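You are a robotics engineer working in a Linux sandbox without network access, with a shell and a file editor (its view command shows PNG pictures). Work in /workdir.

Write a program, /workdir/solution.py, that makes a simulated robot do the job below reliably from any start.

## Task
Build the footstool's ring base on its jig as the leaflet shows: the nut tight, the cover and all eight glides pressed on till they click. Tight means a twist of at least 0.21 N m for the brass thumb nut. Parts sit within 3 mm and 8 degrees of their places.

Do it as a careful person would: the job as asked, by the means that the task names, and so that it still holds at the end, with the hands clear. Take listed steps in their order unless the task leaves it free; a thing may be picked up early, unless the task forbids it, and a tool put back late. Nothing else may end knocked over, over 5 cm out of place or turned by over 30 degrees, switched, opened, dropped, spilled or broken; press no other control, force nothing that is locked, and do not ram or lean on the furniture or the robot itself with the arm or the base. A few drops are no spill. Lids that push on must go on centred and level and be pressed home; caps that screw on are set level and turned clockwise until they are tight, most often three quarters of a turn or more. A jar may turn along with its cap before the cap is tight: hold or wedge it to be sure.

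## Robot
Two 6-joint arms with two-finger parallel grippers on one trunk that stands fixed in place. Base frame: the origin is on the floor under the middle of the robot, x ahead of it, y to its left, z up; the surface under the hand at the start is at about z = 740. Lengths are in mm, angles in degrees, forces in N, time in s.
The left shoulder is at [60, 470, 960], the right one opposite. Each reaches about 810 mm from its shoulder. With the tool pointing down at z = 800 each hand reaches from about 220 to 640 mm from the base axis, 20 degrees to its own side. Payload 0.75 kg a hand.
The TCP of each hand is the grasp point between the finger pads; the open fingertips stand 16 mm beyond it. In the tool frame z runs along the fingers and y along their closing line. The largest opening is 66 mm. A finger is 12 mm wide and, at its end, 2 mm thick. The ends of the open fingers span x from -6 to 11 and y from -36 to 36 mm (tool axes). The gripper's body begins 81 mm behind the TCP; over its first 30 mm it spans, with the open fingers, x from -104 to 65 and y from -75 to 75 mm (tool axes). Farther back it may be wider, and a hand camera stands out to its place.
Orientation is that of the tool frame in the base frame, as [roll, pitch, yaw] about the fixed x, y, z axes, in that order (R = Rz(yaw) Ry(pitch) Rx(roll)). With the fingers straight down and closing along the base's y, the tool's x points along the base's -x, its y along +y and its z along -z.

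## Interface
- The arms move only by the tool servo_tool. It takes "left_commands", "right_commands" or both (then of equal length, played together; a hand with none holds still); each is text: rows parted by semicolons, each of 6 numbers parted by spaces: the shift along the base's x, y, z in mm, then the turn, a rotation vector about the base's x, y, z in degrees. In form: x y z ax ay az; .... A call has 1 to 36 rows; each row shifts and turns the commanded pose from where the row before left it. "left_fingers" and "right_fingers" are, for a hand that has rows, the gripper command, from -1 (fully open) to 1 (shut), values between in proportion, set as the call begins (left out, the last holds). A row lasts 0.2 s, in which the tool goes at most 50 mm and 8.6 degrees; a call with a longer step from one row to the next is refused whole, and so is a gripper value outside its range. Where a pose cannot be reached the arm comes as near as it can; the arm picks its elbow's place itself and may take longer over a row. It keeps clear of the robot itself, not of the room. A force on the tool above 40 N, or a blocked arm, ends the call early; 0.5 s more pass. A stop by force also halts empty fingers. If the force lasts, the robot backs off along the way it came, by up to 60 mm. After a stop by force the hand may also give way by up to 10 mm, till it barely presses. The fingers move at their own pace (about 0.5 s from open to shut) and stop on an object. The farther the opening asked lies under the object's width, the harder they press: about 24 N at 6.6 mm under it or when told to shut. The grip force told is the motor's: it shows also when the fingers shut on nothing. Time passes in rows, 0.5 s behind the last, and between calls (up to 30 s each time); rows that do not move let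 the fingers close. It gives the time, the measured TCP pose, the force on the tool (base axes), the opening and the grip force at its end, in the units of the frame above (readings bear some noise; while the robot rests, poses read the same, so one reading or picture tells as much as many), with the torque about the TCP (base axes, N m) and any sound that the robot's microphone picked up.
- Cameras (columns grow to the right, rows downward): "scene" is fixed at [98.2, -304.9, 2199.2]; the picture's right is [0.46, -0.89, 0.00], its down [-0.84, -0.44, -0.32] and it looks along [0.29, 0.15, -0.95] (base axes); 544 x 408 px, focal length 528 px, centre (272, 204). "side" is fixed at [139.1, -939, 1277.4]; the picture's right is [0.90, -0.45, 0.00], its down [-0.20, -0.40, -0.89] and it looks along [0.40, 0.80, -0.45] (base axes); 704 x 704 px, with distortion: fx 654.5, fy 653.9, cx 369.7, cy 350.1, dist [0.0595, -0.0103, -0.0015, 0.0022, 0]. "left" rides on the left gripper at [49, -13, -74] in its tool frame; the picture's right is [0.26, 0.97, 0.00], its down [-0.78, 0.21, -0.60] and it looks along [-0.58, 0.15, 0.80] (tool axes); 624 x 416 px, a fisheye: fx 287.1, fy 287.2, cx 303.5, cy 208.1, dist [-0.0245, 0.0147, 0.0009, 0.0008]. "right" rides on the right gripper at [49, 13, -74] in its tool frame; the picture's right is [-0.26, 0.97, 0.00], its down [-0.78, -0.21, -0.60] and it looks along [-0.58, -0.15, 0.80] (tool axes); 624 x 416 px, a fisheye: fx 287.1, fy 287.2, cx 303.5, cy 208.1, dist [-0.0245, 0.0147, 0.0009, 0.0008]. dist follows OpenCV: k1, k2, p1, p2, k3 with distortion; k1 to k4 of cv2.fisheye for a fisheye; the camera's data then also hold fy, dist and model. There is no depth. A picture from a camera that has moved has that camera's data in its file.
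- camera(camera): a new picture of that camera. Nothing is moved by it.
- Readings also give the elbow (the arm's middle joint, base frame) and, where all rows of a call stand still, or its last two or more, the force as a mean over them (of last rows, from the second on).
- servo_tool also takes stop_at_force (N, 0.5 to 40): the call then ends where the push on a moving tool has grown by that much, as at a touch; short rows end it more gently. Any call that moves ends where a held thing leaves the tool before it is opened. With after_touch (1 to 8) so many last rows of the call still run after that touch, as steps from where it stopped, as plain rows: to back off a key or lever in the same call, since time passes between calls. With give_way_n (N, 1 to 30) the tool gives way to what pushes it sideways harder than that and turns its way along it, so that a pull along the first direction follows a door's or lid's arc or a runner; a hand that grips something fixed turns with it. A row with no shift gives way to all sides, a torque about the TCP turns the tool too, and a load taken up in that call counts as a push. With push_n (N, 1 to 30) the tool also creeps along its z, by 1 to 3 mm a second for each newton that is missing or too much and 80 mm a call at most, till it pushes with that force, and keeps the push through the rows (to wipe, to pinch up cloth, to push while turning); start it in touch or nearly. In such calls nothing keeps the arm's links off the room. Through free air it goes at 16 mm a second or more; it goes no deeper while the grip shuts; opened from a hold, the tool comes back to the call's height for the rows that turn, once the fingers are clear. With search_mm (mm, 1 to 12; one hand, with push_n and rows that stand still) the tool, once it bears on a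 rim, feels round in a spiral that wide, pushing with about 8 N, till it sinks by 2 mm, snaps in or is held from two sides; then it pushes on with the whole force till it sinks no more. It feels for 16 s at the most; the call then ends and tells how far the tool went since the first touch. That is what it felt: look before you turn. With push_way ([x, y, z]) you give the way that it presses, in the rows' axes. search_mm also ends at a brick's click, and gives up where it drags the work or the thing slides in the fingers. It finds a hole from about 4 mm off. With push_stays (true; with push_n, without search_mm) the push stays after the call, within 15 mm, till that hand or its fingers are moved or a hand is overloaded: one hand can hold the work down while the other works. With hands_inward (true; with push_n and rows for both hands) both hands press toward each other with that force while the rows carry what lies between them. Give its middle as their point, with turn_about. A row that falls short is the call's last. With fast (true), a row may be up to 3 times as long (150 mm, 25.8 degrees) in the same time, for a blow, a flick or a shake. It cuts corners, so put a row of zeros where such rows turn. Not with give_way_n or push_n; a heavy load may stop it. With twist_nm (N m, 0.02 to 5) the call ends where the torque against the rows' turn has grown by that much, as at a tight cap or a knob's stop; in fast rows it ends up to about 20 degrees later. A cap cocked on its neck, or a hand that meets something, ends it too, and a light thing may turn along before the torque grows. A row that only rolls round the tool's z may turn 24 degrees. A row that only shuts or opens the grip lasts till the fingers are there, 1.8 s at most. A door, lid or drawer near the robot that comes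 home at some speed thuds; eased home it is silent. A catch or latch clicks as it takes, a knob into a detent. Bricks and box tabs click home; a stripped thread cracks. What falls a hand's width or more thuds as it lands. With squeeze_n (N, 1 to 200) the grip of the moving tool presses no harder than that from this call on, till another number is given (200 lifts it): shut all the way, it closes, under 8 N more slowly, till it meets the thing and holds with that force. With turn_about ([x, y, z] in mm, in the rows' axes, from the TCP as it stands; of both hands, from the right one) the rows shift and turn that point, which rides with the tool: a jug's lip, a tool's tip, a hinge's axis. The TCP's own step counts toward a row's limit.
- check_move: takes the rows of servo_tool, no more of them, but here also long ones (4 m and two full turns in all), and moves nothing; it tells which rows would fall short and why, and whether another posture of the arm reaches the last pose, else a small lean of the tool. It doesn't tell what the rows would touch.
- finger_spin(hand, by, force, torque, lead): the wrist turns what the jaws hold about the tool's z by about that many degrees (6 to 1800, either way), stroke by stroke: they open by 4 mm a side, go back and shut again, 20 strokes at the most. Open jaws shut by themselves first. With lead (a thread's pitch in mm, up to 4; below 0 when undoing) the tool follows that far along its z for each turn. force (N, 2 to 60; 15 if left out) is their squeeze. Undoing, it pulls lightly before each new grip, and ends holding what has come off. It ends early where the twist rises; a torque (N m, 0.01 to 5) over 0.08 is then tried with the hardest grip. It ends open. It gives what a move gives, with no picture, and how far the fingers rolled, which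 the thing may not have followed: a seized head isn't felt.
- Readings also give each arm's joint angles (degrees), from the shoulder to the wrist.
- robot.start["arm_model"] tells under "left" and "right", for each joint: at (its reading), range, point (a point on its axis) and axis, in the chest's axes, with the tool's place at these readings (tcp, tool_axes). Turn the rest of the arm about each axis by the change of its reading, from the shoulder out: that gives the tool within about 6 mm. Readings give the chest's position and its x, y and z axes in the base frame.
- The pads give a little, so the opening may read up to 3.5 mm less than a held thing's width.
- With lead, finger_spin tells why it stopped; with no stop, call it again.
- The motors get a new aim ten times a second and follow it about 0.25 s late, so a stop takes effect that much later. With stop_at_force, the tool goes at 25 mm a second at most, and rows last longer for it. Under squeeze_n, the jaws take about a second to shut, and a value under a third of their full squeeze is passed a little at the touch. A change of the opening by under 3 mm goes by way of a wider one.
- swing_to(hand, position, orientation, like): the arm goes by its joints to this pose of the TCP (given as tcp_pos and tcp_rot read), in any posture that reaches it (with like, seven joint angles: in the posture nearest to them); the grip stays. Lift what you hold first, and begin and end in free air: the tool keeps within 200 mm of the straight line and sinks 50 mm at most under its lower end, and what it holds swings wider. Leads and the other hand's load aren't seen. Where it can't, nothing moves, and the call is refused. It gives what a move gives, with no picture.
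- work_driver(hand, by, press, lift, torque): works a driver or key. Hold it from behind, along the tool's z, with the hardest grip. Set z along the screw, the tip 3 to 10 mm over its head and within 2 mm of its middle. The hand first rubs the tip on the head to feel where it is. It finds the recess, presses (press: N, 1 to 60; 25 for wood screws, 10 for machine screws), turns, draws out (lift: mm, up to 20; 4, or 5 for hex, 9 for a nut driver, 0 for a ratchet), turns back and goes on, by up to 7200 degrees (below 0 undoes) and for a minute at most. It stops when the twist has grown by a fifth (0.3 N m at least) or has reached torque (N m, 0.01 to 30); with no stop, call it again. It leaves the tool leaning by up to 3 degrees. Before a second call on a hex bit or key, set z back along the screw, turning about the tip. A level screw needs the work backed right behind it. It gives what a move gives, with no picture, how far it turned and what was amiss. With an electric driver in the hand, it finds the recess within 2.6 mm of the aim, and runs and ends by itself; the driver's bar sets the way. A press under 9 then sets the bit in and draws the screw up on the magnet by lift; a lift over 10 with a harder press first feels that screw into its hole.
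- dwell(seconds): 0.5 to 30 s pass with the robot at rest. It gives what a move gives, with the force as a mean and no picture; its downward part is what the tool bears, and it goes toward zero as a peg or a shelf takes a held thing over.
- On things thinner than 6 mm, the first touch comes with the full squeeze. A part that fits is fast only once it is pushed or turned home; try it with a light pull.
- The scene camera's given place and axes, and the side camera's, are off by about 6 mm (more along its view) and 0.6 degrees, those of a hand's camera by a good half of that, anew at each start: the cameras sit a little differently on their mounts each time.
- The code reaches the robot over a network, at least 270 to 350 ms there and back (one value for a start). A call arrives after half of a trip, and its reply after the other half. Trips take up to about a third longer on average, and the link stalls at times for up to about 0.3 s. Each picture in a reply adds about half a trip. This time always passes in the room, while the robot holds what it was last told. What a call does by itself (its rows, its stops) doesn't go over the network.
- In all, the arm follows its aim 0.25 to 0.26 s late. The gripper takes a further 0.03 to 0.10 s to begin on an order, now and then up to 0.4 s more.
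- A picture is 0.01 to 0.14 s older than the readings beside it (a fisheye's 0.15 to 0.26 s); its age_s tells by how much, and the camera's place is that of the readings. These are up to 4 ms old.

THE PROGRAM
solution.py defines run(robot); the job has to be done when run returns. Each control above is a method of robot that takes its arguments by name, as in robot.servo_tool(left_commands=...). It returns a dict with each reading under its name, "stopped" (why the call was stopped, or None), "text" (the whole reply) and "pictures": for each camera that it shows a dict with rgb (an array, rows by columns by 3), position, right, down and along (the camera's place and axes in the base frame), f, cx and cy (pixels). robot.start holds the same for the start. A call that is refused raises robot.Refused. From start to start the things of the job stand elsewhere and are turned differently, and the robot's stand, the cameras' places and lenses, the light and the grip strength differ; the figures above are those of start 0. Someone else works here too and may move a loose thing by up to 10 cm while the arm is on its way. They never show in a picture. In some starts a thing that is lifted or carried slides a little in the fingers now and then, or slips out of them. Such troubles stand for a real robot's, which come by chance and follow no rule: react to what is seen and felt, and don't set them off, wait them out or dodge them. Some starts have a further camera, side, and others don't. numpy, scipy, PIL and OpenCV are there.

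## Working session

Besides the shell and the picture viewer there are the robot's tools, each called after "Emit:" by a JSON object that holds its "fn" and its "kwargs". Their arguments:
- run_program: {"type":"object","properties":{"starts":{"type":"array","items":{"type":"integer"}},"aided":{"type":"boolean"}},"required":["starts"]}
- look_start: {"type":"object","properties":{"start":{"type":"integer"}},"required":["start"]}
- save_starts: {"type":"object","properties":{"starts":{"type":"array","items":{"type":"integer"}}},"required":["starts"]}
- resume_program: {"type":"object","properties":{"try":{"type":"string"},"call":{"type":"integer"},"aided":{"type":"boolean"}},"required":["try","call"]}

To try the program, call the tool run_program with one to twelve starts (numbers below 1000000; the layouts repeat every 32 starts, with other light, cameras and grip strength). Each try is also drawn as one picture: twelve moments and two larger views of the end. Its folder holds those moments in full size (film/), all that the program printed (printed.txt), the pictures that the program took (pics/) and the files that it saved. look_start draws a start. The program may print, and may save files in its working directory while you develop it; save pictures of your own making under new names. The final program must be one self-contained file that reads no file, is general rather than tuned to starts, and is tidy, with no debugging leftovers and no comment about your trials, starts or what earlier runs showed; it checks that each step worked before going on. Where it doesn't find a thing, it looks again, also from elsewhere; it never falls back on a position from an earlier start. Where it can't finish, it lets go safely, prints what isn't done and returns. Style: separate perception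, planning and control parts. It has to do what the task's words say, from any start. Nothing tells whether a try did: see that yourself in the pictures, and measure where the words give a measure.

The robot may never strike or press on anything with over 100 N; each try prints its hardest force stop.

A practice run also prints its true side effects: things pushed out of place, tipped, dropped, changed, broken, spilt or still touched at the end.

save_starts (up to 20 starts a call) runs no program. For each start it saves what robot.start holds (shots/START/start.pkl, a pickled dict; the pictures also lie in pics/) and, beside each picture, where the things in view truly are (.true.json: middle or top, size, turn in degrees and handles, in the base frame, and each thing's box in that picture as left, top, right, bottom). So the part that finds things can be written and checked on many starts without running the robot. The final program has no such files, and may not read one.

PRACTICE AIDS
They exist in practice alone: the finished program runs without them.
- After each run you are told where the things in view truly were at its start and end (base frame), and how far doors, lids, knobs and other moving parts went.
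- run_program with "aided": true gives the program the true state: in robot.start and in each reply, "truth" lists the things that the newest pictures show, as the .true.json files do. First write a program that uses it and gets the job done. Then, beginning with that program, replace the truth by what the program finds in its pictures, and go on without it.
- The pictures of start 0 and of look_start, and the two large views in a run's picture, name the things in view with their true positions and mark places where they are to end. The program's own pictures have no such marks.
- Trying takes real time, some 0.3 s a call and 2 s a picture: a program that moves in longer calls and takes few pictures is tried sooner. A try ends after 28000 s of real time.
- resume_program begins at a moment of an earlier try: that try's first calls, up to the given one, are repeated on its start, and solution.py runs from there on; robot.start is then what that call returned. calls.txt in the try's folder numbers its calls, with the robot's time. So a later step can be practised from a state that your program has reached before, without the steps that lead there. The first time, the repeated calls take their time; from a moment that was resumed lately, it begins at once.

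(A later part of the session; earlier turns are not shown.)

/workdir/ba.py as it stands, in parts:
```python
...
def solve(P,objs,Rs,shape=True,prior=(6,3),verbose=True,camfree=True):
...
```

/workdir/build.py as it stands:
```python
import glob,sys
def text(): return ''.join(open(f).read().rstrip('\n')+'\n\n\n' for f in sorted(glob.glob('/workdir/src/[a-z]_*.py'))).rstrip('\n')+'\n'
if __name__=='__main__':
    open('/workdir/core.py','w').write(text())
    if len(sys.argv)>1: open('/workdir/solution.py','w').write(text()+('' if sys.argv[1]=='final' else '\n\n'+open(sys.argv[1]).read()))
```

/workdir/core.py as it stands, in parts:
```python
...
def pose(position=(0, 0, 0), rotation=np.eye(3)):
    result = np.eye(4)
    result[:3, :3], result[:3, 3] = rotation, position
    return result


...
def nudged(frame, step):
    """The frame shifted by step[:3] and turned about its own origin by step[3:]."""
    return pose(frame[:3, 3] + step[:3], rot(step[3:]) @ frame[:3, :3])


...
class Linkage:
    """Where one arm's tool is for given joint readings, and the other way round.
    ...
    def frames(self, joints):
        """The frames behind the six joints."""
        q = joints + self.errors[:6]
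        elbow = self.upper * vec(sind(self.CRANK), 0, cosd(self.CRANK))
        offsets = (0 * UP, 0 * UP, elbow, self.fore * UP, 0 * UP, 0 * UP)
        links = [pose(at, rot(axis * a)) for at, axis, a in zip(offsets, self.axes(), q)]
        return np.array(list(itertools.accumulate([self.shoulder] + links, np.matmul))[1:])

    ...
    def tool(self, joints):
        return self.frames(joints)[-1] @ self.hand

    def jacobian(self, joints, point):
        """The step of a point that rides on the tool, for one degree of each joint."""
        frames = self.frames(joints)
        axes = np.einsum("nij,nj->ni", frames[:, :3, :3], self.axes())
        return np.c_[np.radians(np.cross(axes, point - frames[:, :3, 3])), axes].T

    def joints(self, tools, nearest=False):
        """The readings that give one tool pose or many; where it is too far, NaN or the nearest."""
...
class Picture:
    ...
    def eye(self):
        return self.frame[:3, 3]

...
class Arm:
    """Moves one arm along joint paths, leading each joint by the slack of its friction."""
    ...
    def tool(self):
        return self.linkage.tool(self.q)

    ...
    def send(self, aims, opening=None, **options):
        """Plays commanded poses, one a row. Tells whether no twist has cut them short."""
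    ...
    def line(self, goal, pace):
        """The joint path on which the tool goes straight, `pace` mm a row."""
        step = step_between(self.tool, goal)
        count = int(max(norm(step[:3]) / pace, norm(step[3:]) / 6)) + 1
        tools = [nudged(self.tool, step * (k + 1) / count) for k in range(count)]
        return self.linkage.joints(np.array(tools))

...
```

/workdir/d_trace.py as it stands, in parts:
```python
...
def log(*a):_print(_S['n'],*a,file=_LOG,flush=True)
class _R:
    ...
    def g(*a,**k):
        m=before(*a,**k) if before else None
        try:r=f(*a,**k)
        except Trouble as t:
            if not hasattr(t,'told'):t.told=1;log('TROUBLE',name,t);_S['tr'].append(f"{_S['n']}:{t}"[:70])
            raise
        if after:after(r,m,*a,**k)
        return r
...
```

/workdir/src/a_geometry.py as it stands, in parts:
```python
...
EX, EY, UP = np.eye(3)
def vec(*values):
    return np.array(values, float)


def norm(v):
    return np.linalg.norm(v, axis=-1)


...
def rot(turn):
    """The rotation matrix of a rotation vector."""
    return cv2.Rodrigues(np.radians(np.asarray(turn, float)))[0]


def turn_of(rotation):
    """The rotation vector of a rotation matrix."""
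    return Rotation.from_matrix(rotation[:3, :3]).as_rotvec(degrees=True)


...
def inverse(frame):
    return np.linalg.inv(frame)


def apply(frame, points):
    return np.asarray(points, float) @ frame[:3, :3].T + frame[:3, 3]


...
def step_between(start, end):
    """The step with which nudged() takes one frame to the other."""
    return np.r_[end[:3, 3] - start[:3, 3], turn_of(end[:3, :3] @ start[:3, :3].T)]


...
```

```bash
cd /workdir && python3 build.py && cat > jl.py <<'E'
from core import *
import pickle,sys,glob
np.set_printoptions(precision=2,suppress=True,linewidth=220,floatmode='fixed',sign=' ')
def load(d):
    f=open(d+'/log.pkl','rb');L=[]
    while 1:
        try:L.append(pickle.load(f))
        except EOFError:return L
def meas(r,s):return pose(r[s+'_tcp_pos'],Rotation.from_euler('xyz',r[s+'_tcp_rot'],degrees=True).as_matrix())
def series(d):
    L=load(d);cmd={s:L[0][3][s][0] for s in('left','right')};K={s:Linkage(s) for s in cmd};q={s:K[s].joints(cmd[s]) for s in cmd};out=[]
    for n,k,r,st in L:
        for s in cmd:
            if s+'_commands' not in k:continue
            rows=np.array([[float(x) for x in row.split()] for row in k[s+'_commands'].split(';')])
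            C=[cmd[s]]
            for row in rows:C.append(nudged(C[-1],row))
            cmd[s]=C[-1];m=meas(r,s);q1=K[s].joints(m,True);bad=bool(r['stopped']) or any('reach' in x for x in r)
            out.append(dict(n=n,s=s,c=K[s].joints(np.array(C),True),C=np.array(C),q0=q[s],q1=q1,bad=bad,k=k,r=r,aim=K[s].joints(st[s][0],True),sense=st[s][1],slack=st[s][2],m=m));q[s]=q1
            if bad:cmd[s]=m
    return out
if __name__=='__main__':
    for e in series(f'runs/{int(sys.argv[1]):03d}_start{sys.argv[2]}'):
        if int(sys.argv[3])<=e['n']<=int(sys.argv[4]):print(e['n'],e['s'][0],len(e['c'])-1,'dc',(e['c'][-1]-e['c'][0])[:5],'dq',(e['q1']-e['q0'])[:5],'lag',(e['c'][-1]-e['q1'])[:5],'q',e['q1'][1:3].round().astype(int),'!'*e['bad'])
E
python3 jl.py 21 9 244 266;python3 jl.py 21 9 110 121; python3 jl.py 21 9 179 182
```

```text
244 r 3 dc [ 0.00  0.00  0.00  0.00  0.00] dq [-0.01 -0.06  0.08  0.01 -0.01] lag [ 0.23 -1.77 -0.10 -1.47 -0.81] q [ 54  46] 
246 r 19 dc [-48.99 -31.02  76.69  34.30 -21.91] dq [-49.32 -33.12  75.82  31.88 -20.36] lag [ 0.56  0.32  0.78  0.95 -2.37] q [  20  122] 
248 r 1 dc [ 0.00  0.00  0.00  0.00  0.00] dq [-0.02  0.01  0.07  0.08 -0.05] lag [ 0.57  0.31  0.70  0.87 -2.32] q [  20  122] 
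249 r 6 dc [ 1.30  5.92 -2.44  5.38 -3.22] dq [ 0.71  5.82 -1.66  5.19 -2.96] lag [ 1.16  0.41 -0.07  1.07 -2.58] q [  26  120] 
250 r 2 dc [ 0.22 -0.01  1.29 -0.82 -0.22] dq [ 0.40  0.02  0.48 -1.03 -0.55] lag [ 0.98  0.37  0.74  1.28 -2.25] q [  26  121] 
251 r 2 dc [-0.69  0.02 -1.30  0.97  0.69] dq [-0.31  0.06 -0.70  0.58  1.00] lag [ 0.60  0.33  0.14  1.67 -2.56] q [  26  120] 
252 r 5 dc [ 1.35  1.84 -0.10  2.08 -2.20] dq [ 0.91  1.86 -0.18  1.48 -2.05] lag [ 1.04  0.31  0.22  2.27 -2.71] q [  28  120] 
253 r 4 dc [ 0.23  0.78 -0.16  1.34 -0.19] dq [ 0.22  0.73 -0.02  2.27 -0.70] lag [ 1.06  0.36  0.08  1.34 -2.21] q [  29  120] 
254 r 3 dc [ 0.00  0.00  0.00  0.00  0.00] dq [ 0.08  0.03 -0.10 -0.40  0.10] lag [ 0.98  0.33  0.19  1.73 -2.32] q [  29  120] 
255 r 6 dc [ 0.02 -6.21  1.22 -5.90  2.70] dq [-0.01 -4.89  0.69 -5.06  2.72] lag [ 1.00 -0.99  0.72  0.89 -2.34] q [  24  120] 
256 r 19 dc [ 50.76  43.25 -98.60 -52.01  33.56] dq [ 51.50  41.24 -94.51 -49.94  29.92] lag [ 0.26  1.02 -3.37 -1.19  1.29] q [ 65  26] 
258 r 6 dc [-0.83 -9.63 16.62  2.26 -8.63] dq [-0.81 -7.39 15.04  2.36 -8.22] lag [ 0.24 -1.22 -1.79 -1.28  0.88] q [ 58  41] 
259 r 3 dc [ 0.87  0.24 -2.29 -0.52  0.97] dq [ 0.40 -0.02 -1.59 -0.42  0.89] lag [ 0.71 -0.96 -2.49 -1.38  0.97] q [ 58  39] 
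260 r 2 dc [-0.00 -0.17  2.17  0.38 -1.30] dq [ 0.01 -0.21  2.02  0.63 -1.48] lag [ 0.70 -0.92 -2.34 -1.63  1.14] q [ 58  41] 
261 r 3 dc [-0.00  1.85 -2.37 -0.70  1.42] dq [ 0.01  0.02 -1.55 -1.05  1.17] lag [ 0.69  0.92 -3.17 -1.28  1.38] q [ 58  40] 
262 r 2 dc [-0.00  0.04  1.71  0.80 -1.01] dq [ 0.03  0.34  0.43  0.87 -0.41] lag [ 0.66  0.63 -1.88 -1.36  0.78] q [ 58  40] 
263 r 4 dc [ 0.00  0.32  0.78 -0.58 -1.22] dq [ 0.05 -0.00  0.84 -0.36 -1.46] lag [ 0.61  0.94 -1.94 -1.57  1.03] q [ 58  41] 
264 r 4 dc [-0.20 -0.07  0.49  0.06  0.28] dq [ 0.00 -0.14  0.22 -0.01  0.02] lag [ 0.41  1.01 -1.67 -1.51  1.30] q [ 58  41] 
265 r 3 dc [ 0.00  0.00  0.00  0.00  0.00] dq [ 0.02 -0.11  0.23 -0.01 -0.02] lag [ 0.39  1.13 -1.89 -1.49  1.32] q [ 58  41] 
266 r 2 dc [ 0.03 -1.21 -0.64 -0.03 -0.21] dq [ 0.03  0.06  0.37 -0.09 -0.04] lag [ 0.39 -0.15 -2.90 -1.43  1.14] q [ 58  42] 
110 l 3 dc [-0.01  1.09 -0.85  0.29 -0.72] dq [-0.06  1.13 -0.11  0.30 -0.62] lag [ 0.36  1.97 -0.93 -2.02 -1.45] q [  15  136] 
111 l 3 dc [ 0.00  0.00  0.00  0.00  0.00] dq [-0.07  0.03 -0.16  0.64  0.02] lag [ 0.42  1.95 -0.77 -2.65 -1.47] q [  15  136] 
112 l 6 dc [-0.00 -6.64 -0.58  0.45  6.08] dq [-0.09 -5.49 -0.79  0.07  5.68] lag [ 0.51  0.80 -0.56 -2.28 -1.07] q [  10  135] 
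113 l 22 dc [ 28.95  39.66 -79.63 -24.69  42.59] dq [ 28.98  41.62 -83.53 -25.38  45.25] lag [ 0.48 -1.16  3.34 -1.58 -3.72] q [ 51  51] 
115 l 4 dc [-0.83 -2.26  1.16  1.16 -2.00] dq [-0.37 -0.25  0.94  0.75 -1.77] lag [ 0.01 -3.17  3.56 -1.17 -3.96] q [ 51  52] 
116 l 3 dc [-0.00 -0.71  0.30 -0.00 -0.25] dq [-0.00 -0.65  0.54  0.06 -0.30] lag [ 0.01 -3.23  3.31 -1.24 -3.91] q [ 50  53] 
117 l 2 dc [-0.02 -0.10 -0.88  0.05 -0.05] dq [ 0.01 -0.08 -0.50  0.01  0.07] lag [-0.02 -3.24  2.93 -1.20 -4.02] q [ 50  52] 
118 l 2 dc [ 0.01  0.01  1.00 -0.56  0.06] dq [-0.05 -0.23  0.63 -0.46 -0.37] lag [ 0.05 -3.00  3.30 -1.30 -3.60] q [ 50  53] 
119 l 2 dc [-0.01  1.49 -0.89  0.89  0.57] dq [ 0.01  0.00  0.04  0.75  0.21] lag [ 0.03 -1.51  2.37 -1.16 -3.24] q [ 50  53] 
120 l 9 dc [ 0.00  1.77  1.93 -1.25 -3.01] dq [-0.05  1.24  1.62 -0.74 -2.75] lag [ 0.08 -0.98  2.68 -1.66 -3.49] q [ 51  55] 
121 l 4 dc [ 0.17 -0.23  0.60  0.49  0.07] dq [ 0.07 -0.16  0.60 -0.38 -0.47] lag [ 0.19 -1.04  2.69 -0.80 -2.95] q [ 51  55] 
179 l 3 dc [ 0.00  0.00  0.00  0.00  0.00] dq [ 0.01  0.01 -0.01 -0.00 -0.01] lag [ 0.12 -0.80  2.02  0.73 -3.51] q [ 56  56] 
180 l 6 dc [ 0.00 -4.12 -0.80 -0.01  3.04] dq [-0.01 -1.97 -1.10  0.18  3.45] lag [ 0.13 -2.95  2.32  0.53 -3.92] q [ 54  55] 
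181 l 24 dc [ 36.32  18.58 -46.30  -2.44  24.46] dq [ 26.31   7.03 -39.58  -1.82  27.82] lag [10.14  8.61 -4.40 -0.09 -7.28] q [ 61  16] !
182 l 20 dc [-55.91 -46.18 114.60   2.87 -71.50] dq [-53.75 -49.31 114.90  -1.95 -69.73] lag [-2.16  3.13 -0.30  4.82 -1.77] q [  12  131] 
```

```bash
cd /workdir && cat > t.py <<'E'
from jl import *
import cv2
W=np.full((900,1500,3),255,np.uint8)
for j,(d,s) in enumerate([('runs/021_start9','left'),('runs/021_start27','right'),('runs/021_start16','left')]):
    S=[e for e in series(d) if e['s']==s]
    Y=np.array([step_between(e['m'],e['C'][-1]) for e in S]);X=np.linspace(10,1490,len(S))
    for h,(sl,sc) in enumerate(((slice(0,3),3),(slice(3,6),15))):
        y0=j*300+75+150*h;cv2.line(W,(0,y0),(1500,y0),(0,0,0));cv2.line(W,(0,y0-30),(1500,y0-30),(200,200,200));cv2.line(W,(0,y0+30),(1500,y0+30),(200,200,200))
        for y,c in zip(Y[:,sl].T,((0,0,255),(0,160,0),(255,0,0))):cv2.polylines(W,[np.c_[X,y0-np.clip(sc*y,-74,74)].astype(np.int32)],False,c)
    for x,e in zip(X,S):
        if e['bad']:cv2.line(W,(int(x),j*300),(int(x),j*300+300),(0,200,200))
cv2.imwrite('v/lag.png',W)
E
python3 t.py
```

```text
(no output)
```

View /workdir/v/lag.png

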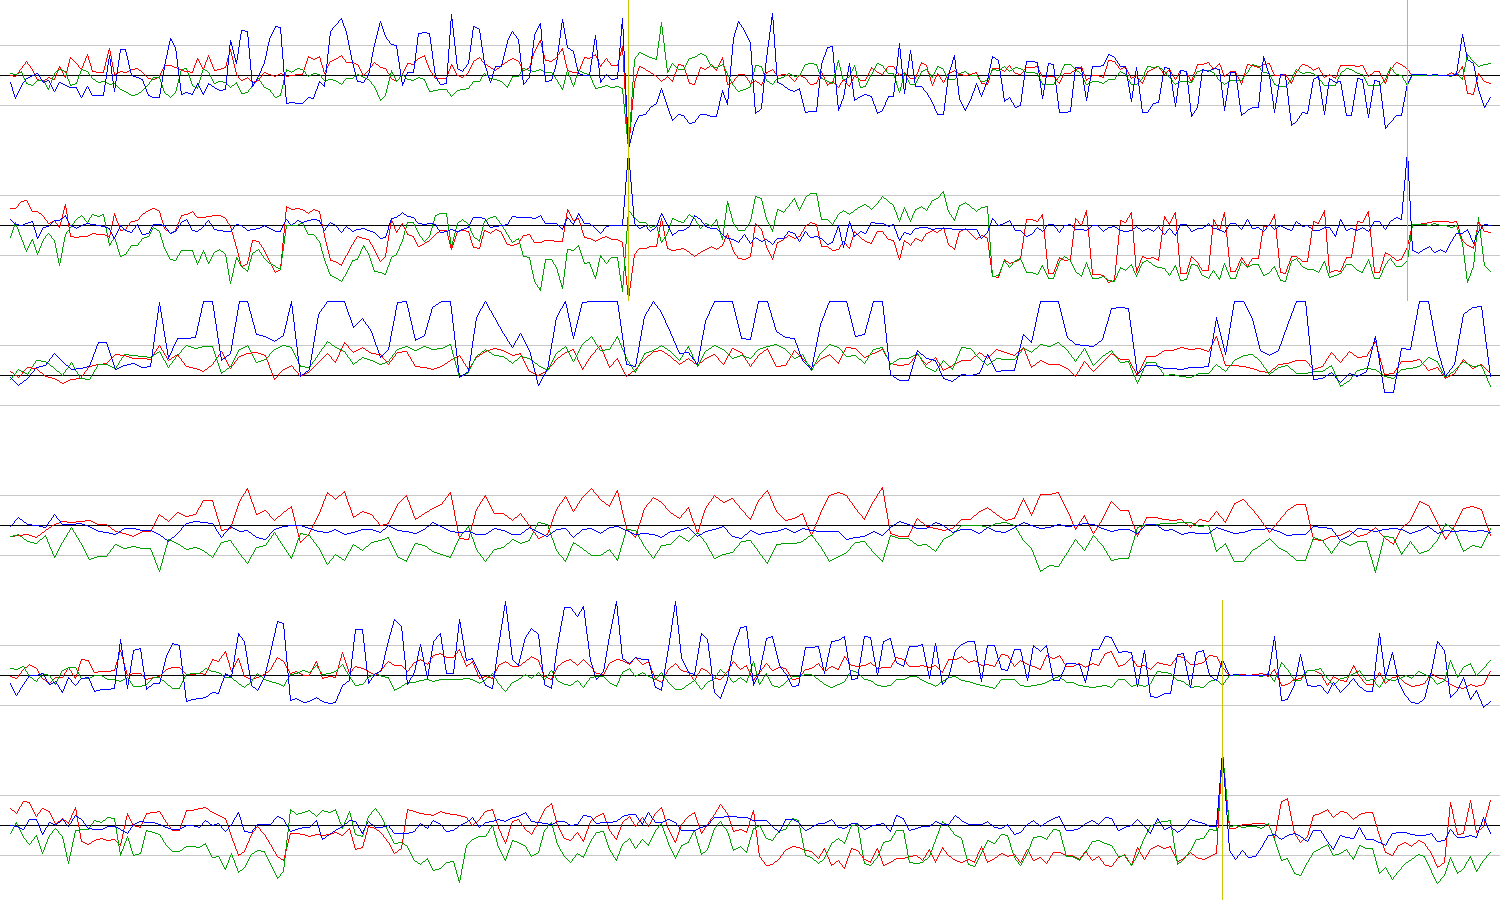

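```bash
cd /workdir && cat > t.py <<'E'
from jl import *
def tau(e):
    K=Linkage(e['s']);J=np.degrees(K.jacobian(e['q1'],e['m'][:3,3])[:3])/1000;A=K.jacobian(e['q1'],e['m'][:3,3])[3:]
    return -(J.T@e['r'][e['s']+'_contact_force']+A.T@e['r'][e['s']+'_ft_torque'])
for d in ['runs/021_start9','runs/021_start27','runs/021_start16']:
  for s in('left','right'):
    S=[e for e in series(d) if e['s']==s];X=[];Y=[];T=[]
    for a,b in zip(S,S[1:]):
        if a['bad'] or b['bad'] or abs(b['q1']-b['q0']).max()>4:continue
        X.append(tau(b)-tau(a));Y.append((b['c'][-1]-b['q1'])-(a['c'][-1]-a['q1']))
    X=np.array(X);Y=np.array(Y);g=(X*Y).sum(0)/(X*X).sum(0)
    print(d,s,len(X),'give',g,'sd',Y.std(0),'res',(Y-X*g).std(0))
S=series('runs/021_start9')
for e in S:
    if 246<=e['n']<=266 or 112<e['n']<122:print(e['n'],'dc',(e['c'][-1]-e['c'][0])[:5],'dq',(e['q1']-e['q0'])[:5],'tau',tau(e)[:5],'off',(e['c'][-1]-e['q1']-Arm.GIVE*tau(e))[:5])
E
python3 t.py
```

```text
runs/021_start9 left 178 give [ 0.18  0.07  0.09  0.15  0.01  2.61] sd [ 0.25  0.77  0.44  0.25  0.35  0.36] res [ 0.23  0.75  0.36  0.25  0.35  0.28]
runs/021_start9 right 39 give [ 0.08  0.08  0.07  0.71  0.02  1.81] sd [ 0.19  0.73  0.47  0.34  0.37  0.37] res [ 0.19  0.72  0.43  0.33  0.37  0.36]
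runs/021_start27 left 171 give [ 0.17  0.11  0.11  0.16  0.02  2.80] sd [ 0.23  0.84  0.54  0.22  0.42  0.42] res [ 0.22  0.80  0.42  0.22  0.42  0.29]
runs/021_start27 right 131 give [ 0.02  0.17  0.18  0.61  0.06  0.82] sd [ 0.24  0.93  0.82  0.51  0.52  0.50] res [ 0.23  0.83  0.62  0.50  0.51  0.49]
runs/021_start16 left 154 give [ 0.12  0.09  0.08  0.25  0.05  2.49] sd [ 0.18  0.74  0.46  0.21  0.41  0.39] res [ 0.17  0.71  0.39  0.20  0.39  0.28]
runs/021_start16 right 61 give [ 0.25  0.19  0.08  0.12  0.09  2.31] sd [ 0.26  0.68  0.37  0.34  0.35  0.44] res [ 0.22  0.59  0.32  0.34  0.32  0.39]
113 dc [ 28.95  39.66 -79.63 -24.69  42.59] dq [ 28.98  41.62 -83.53 -25.38  45.25] tau [-0.26  1.45  1.07  0.10  0.27] off [ 0.67 -1.48  3.12 -1.64 -3.85]
115 dc [-0.83 -2.26  1.16  1.16 -2.00] dq [-0.37 -0.25  0.94  0.75 -1.77] tau [-1.30  0.73  3.49  0.21  3.13] off [ 0.96 -3.33  2.86 -1.29 -5.46]
116 dc [-0.00 -0.71  0.30 -0.00 -0.25] dq [-0.00 -0.65  0.54  0.06 -0.30] tau [-0.79 -1.82  0.44 -0.25  1.47] off [ 0.59 -2.82  3.22 -1.09 -4.61]
117 dc [-0.02 -0.10 -0.88  0.05 -0.05] dq [ 0.01 -0.08 -0.50  0.01  0.07] tau [-0.16 -2.72 -1.09 -0.50  0.41] off [ 0.10 -2.63  3.14 -0.90 -4.22]
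118 dc [ 0.01  0.01  1.00 -0.56  0.06] dq [-0.05 -0.23  0.63 -0.46 -0.37] tau [-1.44  0.39  3.29 -0.05  3.11] off [ 1.10 -3.09  2.64 -1.27 -5.09]
119 dc [-0.01  1.49 -0.89  0.89  0.57] dq [ 0.01  0.00  0.04  0.75  0.21] tau [-0.10 -0.67 -0.83 -0.14 -0.42] off [ 0.10 -1.36  2.53 -1.07 -3.04]
120 dc [ 0.00  1.77  1.93 -1.25 -3.01] dq [-0.05  1.24  1.62 -0.74 -2.75] tau [ 0.09  1.06  0.32  0.05 -0.26] off [ 0.02 -1.21  2.62 -1.69 -3.37]
121 dc [ 0.17 -0.23  0.60  0.49  0.07] dq [ 0.07 -0.16  0.60 -0.38 -0.47] tau [-1.74  4.54  4.86  0.38  2.41] off [ 1.46 -2.06  1.72 -1.02 -4.11]
246 dc [-48.99 -31.02  76.69  34.30 -21.91] dq [-49.32 -33.12  75.82  31.88 -20.36] tau [-0.29  0.66  0.52 -0.18 -0.14] off [ 0.76  0.17  0.67  1.05 -2.30]
248 dc [ 0.00  0.00  0.00  0.00  0.00] dq [-0.02  0.01  0.07  0.08 -0.05] tau [-0.28  0.76  0.04 -0.16 -0.29] off [ 0.77  0.14  0.69  0.97 -2.18]
249 dc [ 1.30  5.92 -2.44  5.38 -3.22] dq [ 0.71  5.82 -1.66  5.19 -2.96] tau [-0.11  0.24 -1.41  0.23 -0.74] off [ 1.24  0.35  0.21  0.93 -2.22]
250 dc [ 0.22 -0.01  1.29 -0.82 -0.22] dq [ 0.40  0.02  0.48 -1.03 -0.55] tau [ 0.17  0.53  0.56 -0.02  0.08] off [ 0.85  0.25  0.62  1.29 -2.29]
251 dc [-0.69  0.02 -1.30  0.97  0.69] dq [-0.31  0.06 -0.70  0.58  1.00] tau [-0.56  0.03 -1.77  0.27 -0.81] off [ 1.01  0.32  0.49  1.51 -2.18]
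252 dc [ 1.35  1.84 -0.10  2.08 -2.20] dq [ 0.91  1.86 -0.18  1.48 -2.05] tau [ 0.04 -0.07 -1.72  0.30 -0.71] off [ 1.01  0.32  0.56  2.09 -2.37]
253 dc [ 0.23  0.78 -0.16  1.34 -0.19] dq [ 0.22  0.73 -0.02  2.27 -0.70] tau [ 0.23  0.82 -0.24  0.05 -0.33] off [ 0.89  0.18  0.13  1.31 -2.05]
254 dc [ 0.00  0.00  0.00  0.00  0.00] dq [ 0.08  0.03 -0.10 -0.40  0.10] tau [-0.21  0.18 -1.12  0.18 -0.48] off [ 1.14  0.29  0.41  1.63 -2.09]
255 dc [ 0.02 -6.21  1.22 -5.90  2.70] dq [-0.01 -4.89  0.69 -5.06  2.72] tau [ 0.59 -0.90  1.22 -0.08  1.05] off [ 0.58 -0.79  0.48  0.94 -2.84]
256 dc [ 50.76  43.25 -98.60 -52.01  33.56] dq [ 51.50  41.24 -94.51 -49.94  29.92] tau [-0.05 -1.54 -2.78 -0.00 -2.78] off [ 0.29  1.36 -2.82 -1.18  2.63]
258 dc [-0.83 -9.63 16.62  2.26 -8.63] dq [-0.81 -7.39 15.04  2.36 -8.22] tau [ 0.07  0.01  2.98 -0.00  3.03] off [ 0.19 -1.22 -2.38 -1.28 -0.57]
259 dc [ 0.87  0.24 -2.29 -0.52  0.97] dq [ 0.40 -0.02 -1.59 -0.42  0.89] tau [ 0.16 -1.11  1.23  0.15  1.78] off [ 0.59 -0.71 -2.74 -1.48  0.11]
260 dc [-0.00 -0.17  2.17  0.38 -1.30] dq [ 0.01 -0.21  2.02  0.63 -1.48] tau [ 0.15  0.39  3.21 -0.02  3.07] off [ 0.59 -1.00 -2.98 -1.62 -0.33]
261 dc [-0.00  1.85 -2.37 -0.70  1.42] dq [ 0.01  0.02 -1.55 -1.05  1.17] tau [ 0.03 -1.32 -3.39  0.07 -2.90] off [ 0.66  1.22 -2.49 -1.33  2.78]
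262 dc [-0.00  0.04  1.71  0.80 -1.01] dq [ 0.03  0.34  0.43  0.87 -0.41] tau [ 0.04  0.55 -0.18  0.02 -0.42] off [ 0.63  0.50 -1.85 -1.37  0.99]
263 dc [ 0.00  0.32  0.78 -0.58 -1.22] dq [ 0.05 -0.00  0.84 -0.36 -1.46] tau [ 0.36  4.07  3.28  0.03  1.44] off [ 0.34  0.03 -2.59 -1.59  0.34]
264 dc [-0.20 -0.07  0.49  0.06  0.28] dq [ 0.00 -0.14  0.22 -0.01  0.02] tau [-0.38  2.13  0.29 -0.06 -0.60] off [ 0.69  0.53 -1.72 -1.47  1.58]
265 dc [ 0.00  0.00  0.00  0.00  0.00] dq [ 0.02 -0.11  0.23 -0.01 -0.02] tau [ 0.12 -0.18 -0.54 -0.01 -0.42] off [ 0.31  1.17 -1.79 -1.49  1.52]
266 dc [ 0.03 -1.21 -0.64 -0.03 -0.21] dq [ 0.03  0.06  0.37 -0.09 -0.04] tau [-0.35 -1.43 -1.48 -0.04 -0.82] off [ 0.65  0.17 -2.61 -1.41  1.54]
```

```bash
cd /workdir && cat > d_exp.py <<'E'
import pickle
def run(robot):
    arm=Arm(robot,'left');K=arm.nominal;out=[]
    q0=vec(0,5,112,-20,60,-20);q1=vec(30,35,70,20,85,20)
    for rep,(rows,zeros) in enumerate(((1,1),(3,0),(1,5))):
        arm.send([K.tool(q) for q in np.linspace(arm.q,q0,12)[1:]])
        for t in range(1,46):
            aims=[K.tool(q0+(q1-q0)*(t-1+(k+1)/rows)/60) for k in range(rows)]
            if t in(20,21,22):
                arm.send([arm.aim]);out.append((rep,arm.aim,K.tool(arm.q)))
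            arm.send(aims+aims[-1:]*zeros);out.append((rep,arm.aim,K.tool(arm.q)))
    pickle.dump(out,open('out.pkl','wb'))
E
python3 build.py d_exp.py
```

```text
(no output)
```

Emit:
{"fn": "run_program", "kwargs": {"starts": [9], "aided": true}}

```text
start 9: the program ran to its end; ended at 232 s after 147 calls; force stops 0; side effects: none; picture: runs/022_start9/film.png
truly, at the start (base frame, mm): stool leg middle [460.0, 397.0, 782.0], turned -97.0 degrees; stool leg middle [335.0, 388.0, 755.0], turned 166.0 degrees; stool leg middle [613.0, 377.0, 752.0], turned -153.0 degrees; stool leg middle [524.0, 376.0, 782.0], turned -88.0 degrees; stool hub middle [484.0, -174.0, 783.0], turned -100.0 degrees; clamp disc middle [547.0, -281.0, 759.0], turned -90.0 degrees; brass thumb nut middle [449.0, -370.0, 746.0], turned -132.0 degrees; hub cover middle [303.0, -332.0, 756.0], turned -131.0 degrees; ring glide middle [330.0, -131.0, 756.0], turned 110.0 degrees; ring glide middle [618.0, -175.0, 747.0], turned -162.0 degrees; ring glide middle [410.0, -136.0, 756.0], turned 97.0 degrees; ring glide middle [395.0, -423.0, 747.0], turned -34.0 degrees; ring glide middle [443.0, -257.0, 756.0], turned -77.0 degrees; ring glide middle [632.0, -265.0, 747.0], turned -156.0 degrees; ring glide middle [337.0, -203.0, 756.0], turned -13.0 degrees; ring glide middle [271.0, -173.0, 747.0], turned 175.0 degrees
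truly, at the end (base frame, mm): stool leg middle [460.0, 397.0, 782.0], turned -97.0 degrees; stool leg middle [335.0, 388.0, 755.0], turned 166.0 degrees; stool leg middle [613.0, 377.0, 752.0], turned -153.0 degrees; stool leg middle [524.0, 376.0, 782.0], turned -88.0 degrees; stool hub middle [484.0, -174.0, 783.0], turned -100.0 degrees; clamp disc middle [547.0, -281.0, 759.0], turned -90.0 degrees; brass thumb nut middle [449.0, -370.0, 746.0], turned -132.0 degrees; hub cover middle [303.0, -332.0, 756.0], turned -131.0 degrees; ring glide middle [330.0, -131.0, 756.0], turned 110.0 degrees; ring glide middle [618.0, -175.0, 747.0], turned -162.0 degrees; ring glide middle [410.0, -136.0, 756.0], turned 97.0 degrees; ring glide middle [395.0, -423.0, 747.0], turned -34.0 degrees; ring glide middle [443.0, -257.0, 756.0], turned -77.0 degrees; ring glide middle [632.0, -265.0, 747.0], turned -156.0 degrees; ring glide middle [337.0, -203.0, 756.0], turned -13.0 degrees; ring glide middle [271.0, -173.0, 747.0], turned 175.0 degrees
```

```bash
cd /workdir && cat > t.py <<'E'
from jl import *
O=pickle.load(open('runs/022_start9/out.pkl','rb'));K=Linkage('left')
W=np.full((900,1400,3),255,np.uint8)
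Y=np.array([np.r_[step_between(m,c),K.joints(c)-K.joints(m)] for _,c,m in O]);X=np.linspace(10,1390,len(O));Y-=np.median(Y,0)
for j in range(12):
    y0=j*74+40;sc=10 if j<3 else 40
    cv2.line(W,(0,y0),(1500,y0),(190,190,190));cv2.polylines(W,[np.c_[X,y0-np.clip(sc*Y[:,j],-44,44)].astype(np.int32)],False,((0,0,255),(0,160,0),(255,0,0))[j%3])
cv2.imwrite('v/lag.png',W)
for r in range(3):
    y=Y[48*r+4:48*r+48];y=np.delete(y,[15,17,19],0);D=np.diff(y,axis=0);D-=D.mean(0);print(D.std(0),'\n  ac',(D[1:]*D[:-1]).mean(0)/D.var(0))
E
python3 t.py
```

```text
[ 0.50  0.58  0.42  0.12  0.17  0.18  0.09  0.15  0.22  0.14  0.22  0.21] 
  ac [-0.41 -0.46 -0.37 -0.34 -0.50 -0.47 -0.33 -0.55 -0.57 -0.45 -0.52 -0.29]
[ 0.40  0.59  0.46  0.11  0.14  0.25  0.09  0.12  0.19  0.13  0.21  0.25] 
  ac [-0.43 -0.47 -0.36 -0.14 -0.49 -0.73 -0.21 -0.47 -0.45 -0.21 -0.45 -0.65]
[ 0.46  0.45  0.49  0.16  0.19  0.19  0.10  0.16  0.23  0.18  0.24  0.25] 
  ac [-0.40 -0.36 -0.39 -0.44 -0.57 -0.58 -0.38 -0.46 -0.53 -0.52 -0.57 -0.49]
```

View /workdir/v/lag.png

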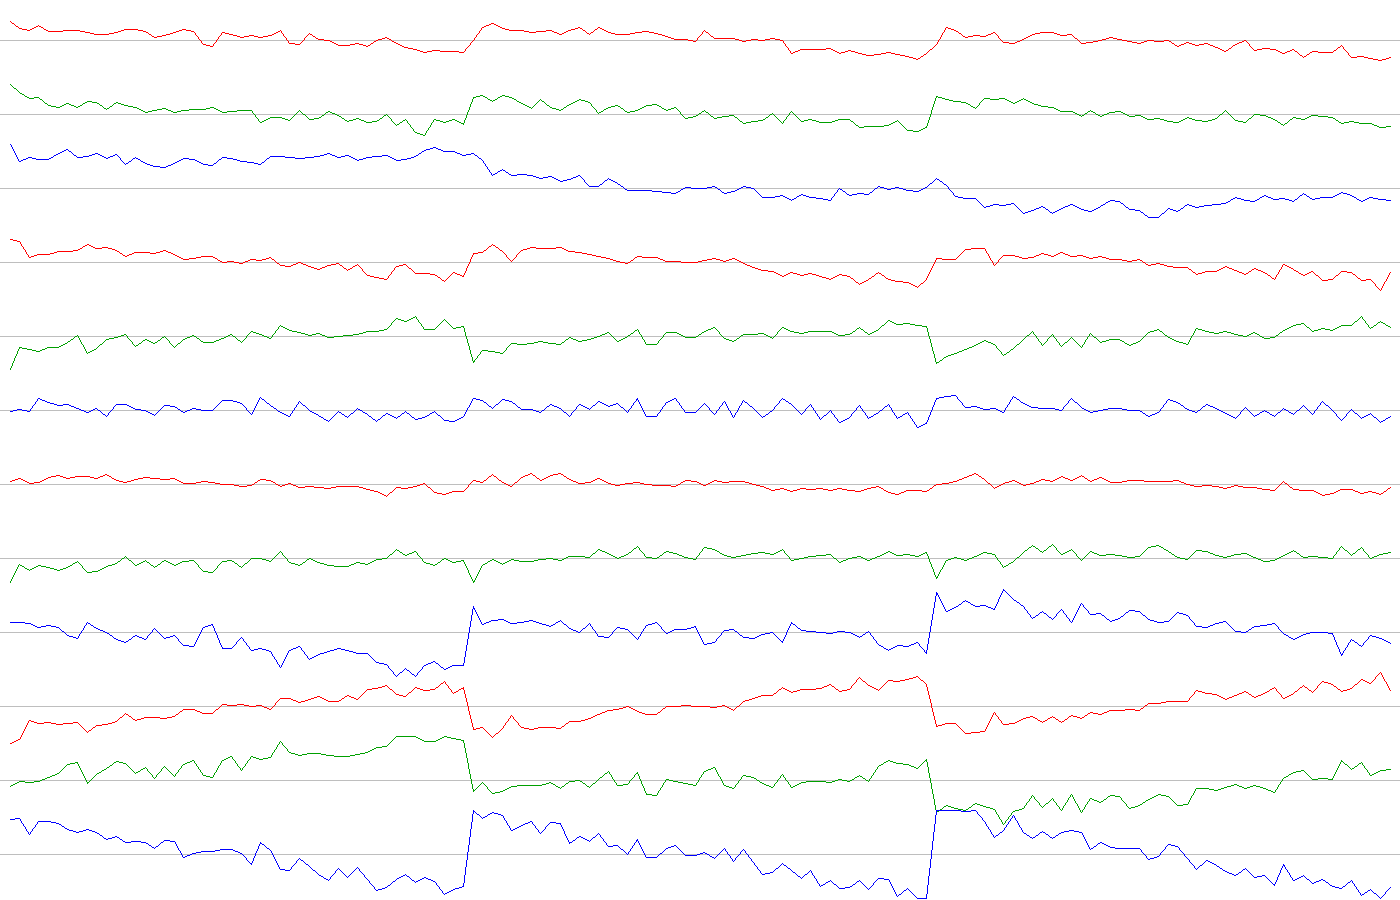

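```bash
cd /workdir && cat > t.py <<'E'
from jl import *
def feats(K,q):
    T=K.tool(q);w=apply(T,-199.7*UP);g=lambda p:np.degrees(K.jacobian(q,p)[2])/1000
    el=K.frames(q)[2][:3,3];ge=g(el)*(np.arange(6)<2)
    return np.array([g(w),ge,(g(w+100*T[:3,2])-g(w)),(g(w+100*T[:3,0])-g(w))]).T
sets=[]
for d in sorted(glob.glob('runs/021_*')):
  for s in('left','right'):
    S=[e for e in series(d) if e['s']==s];K=Linkage(s);D=[]
    for e in S:
        if e['bad']:break
        if len(e['c'])>9 and norm(e['C'][-1][:3,3]-e['C'][0][:3,3])>45:D.append(e)
    sets.append((d,s,K,np.array([e['C'][-1] for e in D]),np.array([e['q1'] for e in D]),np.array([e['sense'] for e in D]),np.array([feats(K,e['q1']) for e in D]),S[0]['C'][0]))
def model(p,F,sn):
    return np.einsum('njk,jk->nj',F,p[:24].reshape(6,4))+sn*(p[24:30]+p[30:36]*abs(F[:,:,0]))
def res(p,split=False):
    out=[]
    for i,(d,s,K,C,q,sn,F,_) in enumerate(sets):
        o=p[36+6*i:42+6*i];C2=C.copy();C2[:,:3,3]+=o[:3];C2[:,:3,:3]=C[:,:3,:3]@rot(o[3:])
        out.append((K.joints(C2,True)-q-model(p,F,sn)))
    return out if split else np.r_[np.vstack(out).ravel(),0.01*p[:36]]
r=least_squares(res,np.zeros(36+6*len(sets)),loss='soft_l1',f_scale=0.4);p=r.x
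print(p[:24].reshape(6,4),p[24:36].reshape(2,6),sep='\n')
for i,(st,e) in enumerate(zip(sets,res(p,True))):
    K=st[2];q=K.joints(st[-1]);T=K.tool(q+model(p,feats(K,q)[None],0)[0])
    print(st[0],st[1],len(e),p[36+6*i:42+6*i],'pred',T[:3,3]-st[-1][:3,3],turn_of(inverse(st[-1])@T),'res',1.48*np.median(abs(e),0))
E
python3 t.py
```

```text
[[ 0.00  0.00  0.00  0.00]
 [ 2.12  0.72  2.01  0.16]
 [ 1.70 -0.00  3.80  0.06]
 [-0.00  0.00  6.83  0.68]
 [ 0.00 -0.00  3.62  0.06]
 [ 0.00  0.00  0.00 -1.53]]
[[ 0.26  0.12  0.38  0.07  0.07  0.26]
 [-0.00  1.08 -0.09  0.00 -0.00 -0.00]]
runs/021_start16 left 17 [ 0.15 -1.05  9.65  1.07 -0.84  0.11] pred [ 0.71 -1.18  9.90] [ 1.18 -0.88 -0.01] res [ 0.12  0.25  0.28  0.17  0.23  0.12]
runs/021_start16 right 34 [ 0.21  0.43  8.67 -1.14 -0.93 -0.15] pred [  0.09   0.42  11.13] [-1.27 -0.91  0.00] res [ 0.14  0.11  0.29  0.14  0.26  0.19]
runs/021_start27 left 13 [-1.20  0.34  6.89  0.99 -0.68  0.08] pred [-0.50  0.33  9.11] [ 1.12 -0.86  0.00] res [ 0.25  0.22  0.40  0.16  0.22  0.26]
runs/021_start27 right 22 [-0.67  0.01  7.31 -0.90 -0.85  0.02] pred [-0.57 -0.40  8.38] [-1.07 -0.84 -0.01] res [ 0.30  0.26  0.31  0.28  0.39  0.39]
runs/021_start3 left 19 [ 0.08 -1.81  9.76  1.04 -0.70 -0.02] pred [ 0.52 -0.99 11.35] [ 1.29 -0.91 -0.01] res [ 0.15  0.15  0.26  0.12  0.18  0.27]
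runs/021_start3 right 15 [ 1.41  1.25  8.13 -1.03 -0.84 -0.01] pred [  1.19   1.32  10.42] [-1.06 -1.07  0.01] res [ 0.08  0.15  0.14  0.17  0.26  0.16]
runs/021_start9 left 22 [ 0.80  0.11 10.32  1.20 -0.66  0.04] pred [-0.38  0.27 10.97] [ 1.38 -0.71  0.00] res [ 0.11  0.10  0.23  0.14  0.20  0.30]
runs/021_start9 right 16 [ 0.46  0.08  7.54 -0.89 -0.84 -0.07] pred [ 0.43  0.58  9.28] [-0.97 -1.05  0.00] res [ 0.12  0.10  0.17  0.16  0.16  0.15]
```

```bash
cd /workdir && cat > t.py <<'E'
from jl import *
def tq(K,q,x=0,z=-95):return np.degrees(K.jacobian(q,apply(K.tool(q),(x,0,z)))[2])/1000
sets=[]
for d in sorted(glob.glob('runs/021_*')):
  for s in('left','right'):
    S=[e for e in series(d) if e['s']==s];K=Linkage(s);D=[]
    for e,nx in zip(S,S[1:]):
        if e['bad']:break
        if abs(nx['aim']-e['q1']-e['sense']*nx['slack']).max()<1e-3 and abs(e['sense']).sum()>0:D.append(e)
    ok=np.array([(e['sense']*(e['q1']-e['q0'])>0.15)|((len(e['c'])>9)&(abs(e['q1']-e['q0'])>2)) for e in D])
    sets.append((d,s,K,np.array([e['C'][-1] for e in D]),np.array([e['q1'] for e in D]),np.array([e['sense'] for e in D]),np.array([[tq(K,e['q1']),tq(K,e['q1'],100)-tq(K,e['q1'])] for e in D]),ok))
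def res(p,split=False):
    out=[];pr=[]
    for i,(d,s,K,C,q,sn,F,ok) in enumerate(sets):
        o=p[19+13*i:32+13*i];C2=C.copy();C2[:,:3,3]+=o[:3];C2[:,:3,:3]=C[:,:3,:3]@rot(o[3:6])
        sag=p[:6]*(F[:,0]+p[18]*F[:,1])
        out.append((K.joints(C2,True)-q-sag*(1+o[6])-sn*(p[6:12]+p[12:18]*abs(sag))*(1+o[7:]))*ok);pr.append(o[6:]*0.7)
    return out if split else np.r_[np.vstack(out).ravel(),0.01*p[:19],np.ravel(pr)]
p=np.zeros(19+13*len(sets));p[:6]=3;p[6:12]=.3
p=least_squares(res,p,loss='soft_l1',f_scale=0.4).x
print(p[:18].reshape(3,6),p[18],sep='\n')
for i,(st,e) in enumerate(zip(sets,res(p,True))):
    print(st[0][9:],st[1][0],len(e),p[19+13*i:32+13*i],'res',np.array([1.48*np.median(abs(x[x!=0])) for x in e.T]))
E
python3 t.py
```

```text
[[-0.00  2.70  1.90  4.33  2.67  3.22]
 [ 0.27  0.02  0.18  0.08  0.05  0.24]
 [-0.00  0.53  0.37  0.19  0.95  8.87]]
0.08472722529204128
start16 l 105 [ 0.43 -0.70  9.77  1.00 -0.80  0.03 -0.06 -0.25 -0.12 -0.11  0.01 -0.16  0.24] res [ 0.16  0.16  0.29  0.19  0.25  0.19]
start16 r 75 [ 0.11  0.41  8.78 -1.14 -0.92 -0.16 -0.04  0.01 -0.03 -0.17 -0.03 -0.40 -0.14] res [ 0.14  0.19  0.24  0.16  0.22  0.23]
start27 l 74 [-1.17  0.77  7.19  0.96 -0.85  0.02 -0.04 -0.10  0.11  0.16 -0.13  0.14  0.08] res [ 0.23  0.22  0.28  0.17  0.32  0.30]
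start27 r 108 [-1.02 -0.46  8.73 -0.92 -0.95  0.08  0.23 -0.06  0.09  0.27 -0.14 -0.03 -0.06] res [ 0.20  0.21  0.44  0.33  0.32  0.36]
start3 l 62 [ 0.15 -1.71 10.04  1.03 -0.67  0.02 -0.03  0.09 -0.00 -0.23  0.07 -0.17  0.00] res [ 0.13  0.17  0.26  0.15  0.24  0.20]
start3 r 28 [ 1.33  1.44  7.76 -1.03 -0.80 -0.04 -0.09  0.11 -0.03 -0.02  0.08 -0.31 -0.14] res [ 0.08  0.28  0.20  0.18  0.24  0.22]
start9 l 74 [ 0.53 -0.17 10.38  1.22 -0.68  0.05 -0.03  0.13  0.00 -0.04  0.11  0.15  0.03] res [ 0.13  0.16  0.27  0.15  0.25  0.20]
start9 r 40 [ 0.87 -0.51  8.33 -0.86 -0.94 -0.00  0.00 -0.06 -0.06 -0.03 -0.04  0.31 -0.09] res [ 0.14  0.16  0.21  0.19  0.27  0.18]
```

```bash
cd /workdir && cat > t.py <<'E'
from jl import *
def tq(K,q):return np.degrees(K.jacobian(q,apply(K.tool(q),(8,0,-95)))[2])/1000
SAG=vec(0,2.7,1.9,4.3,2.7,3.2);S0=vec(.27,.02,.18,.08,.05,.26);S1=vec(0,.53,.37,.2,.9,0)
DATA=[(s,[e for e in series(d) if e['s']==s]) for d in sorted(glob.glob('runs/021_*')) for s in('left','right')]
def ev(qb=0.05,qt=0.004,ps=0.15,qs=0.01,rj=0.05,rc=1,qc=0.3):
  out=[];old=[]
  for s,S in DATA:
    K=Linkage(s);sag=lambda q:SAG*tq(K,q);sl=lambda q:S0+S1*abs(sag(q))
    q=S[0]['q0'];aim=K.tool(q+sag(q));sc=np.ones(6);P=np.diag(np.r_[[.3]*6,[ps]*6]**2)
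    for e,nx in zip(S,S[1:]):
        if e['bad']:break
        aim=nudged(aim,step_between(e['C'][0],e['C'][-1]));q=e['q1'];sn=e['sense'];dq=q-e['q0']
        if 'Ji' not in e:e['Ji']=np.linalg.inv(K.jacobian(q,K.tool(q)[:3,3]));e['sag']=sag(q);e['sl']=sl(q)
        Ji=e['Ji'];N=Ji*np.repeat([.35,.12],3);N=N@N.T
        P=P+np.diag(np.r_[[qb**2+(qt*norm(dq))**2]*6,[qs**2]*6]);P[:6,:6]+=qc**2*N
        if abs(nx['aim']-q-sn*nx['slack']).max()>1e-3 or not sn.any():continue
        c=K.joints(aim,True);z=c-q-e['sag']-sn*sc*e['sl']
        ok=(sn!=0)&((sn*dq>0.1)|(abs(dq)>2)|(sn*z>0))
        if norm(dq)<25:out.append(np.linalg.solve(Ji,z*ok))
        else:old.append(np.linalg.solve(Ji,z*ok))
        H=np.c_[np.eye(6),np.diag(sn*e['sl'])][ok];R=(rc**2*N+rj**2*np.eye(6))[np.ix_(ok,ok)]
        G=P@H.T@np.linalg.inv(H@P@H.T+R);x=G@z[ok];P=P-G@H@P;sc=np.clip(sc+x[6:],.4,2);aim=K.tool(c-x[:6])
  out=np.array(out);return np.r_[np.sqrt((out**2).mean(0))[:3],np.percentile(norm(out[:,:2]),(50,90)),np.sqrt((np.array(old)**2).mean(0))[:3]]
print('base',ev())
for k,vs in dict(qb=(0.02,0.1,1),qt=(.002,.008),ps=(.01,.3),qs=(0,.03),rj=(.02,.1,.15),rc=(.5,2),qc=(0,.6)).items():
    for v in vs:print(k,v,ev(**{k:v}))
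E
python3 t.py; grep -h ' at \[' runs/021_*/trace.txt | sed 's/\[/ /g;s/\]/ /g' | awk '$9>3{x=$3-$7;y=$4-$8;z=$5-$9;a+=x*x;b+=y*y;c+=z*z;n++}END{print sqrt(a/n),sqrt(b/n),sqrt(c/n)}'
```

```text
base [ 1.31  1.07  2.26  1.07  2.69  1.23  1.21  1.68]
qb 0.02 [ 1.35  1.09  2.31  1.06  2.70  1.28  1.17  1.81]
qb 0.1 [ 1.30  1.05  2.28  1.06  2.69  1.21  1.26  1.62]
qb 1 [ 1.37  1.15  2.36  1.07  2.83  1.23  1.32  1.67]
qt 0.002 [ 1.30  1.06  2.22  1.05  2.64  1.22  1.20  1.62]
qt 0.008 [ 1.32  1.07  2.32  1.06  2.66  1.24  1.23  1.70]
ps 0.01 [ 1.31  1.07  2.21  1.05  2.71  1.21  1.24  1.62]
ps 0.3 [ 1.32  1.07  2.27  1.07  2.67  1.25  1.21  1.70]
qs 0 [ 1.31  1.07  2.28  1.04  2.72  1.23  1.21  1.63]
qs 0.03 [ 1.34  1.10  2.32  1.08  2.66  1.27  1.21  1.80]
rj 0.02 [ 1.32  1.07  2.31  1.06  2.68  1.23  1.23  1.68]
rj 0.1 [ 1.31  1.07  2.24  1.03  2.71  1.26  1.18  1.71]
rj 0.15 [ 1.31  1.08  2.22  1.04  2.65  1.29  1.17  1.75]
rc 0.5 [ 1.31  1.08  2.30  1.10  2.68  1.25  1.24  1.70]
rc 2 [ 1.33  1.07  2.25  1.03  2.67  1.22  1.17  1.67]
qc 0 [ 1.31  1.06  2.27  1.06  2.67  1.24  1.21  1.69]
qc 0.6 [ 1.31  1.07  2.28  1.07  2.70  1.23  1.22  1.65]
1.33511 1.32884 3.5843
```

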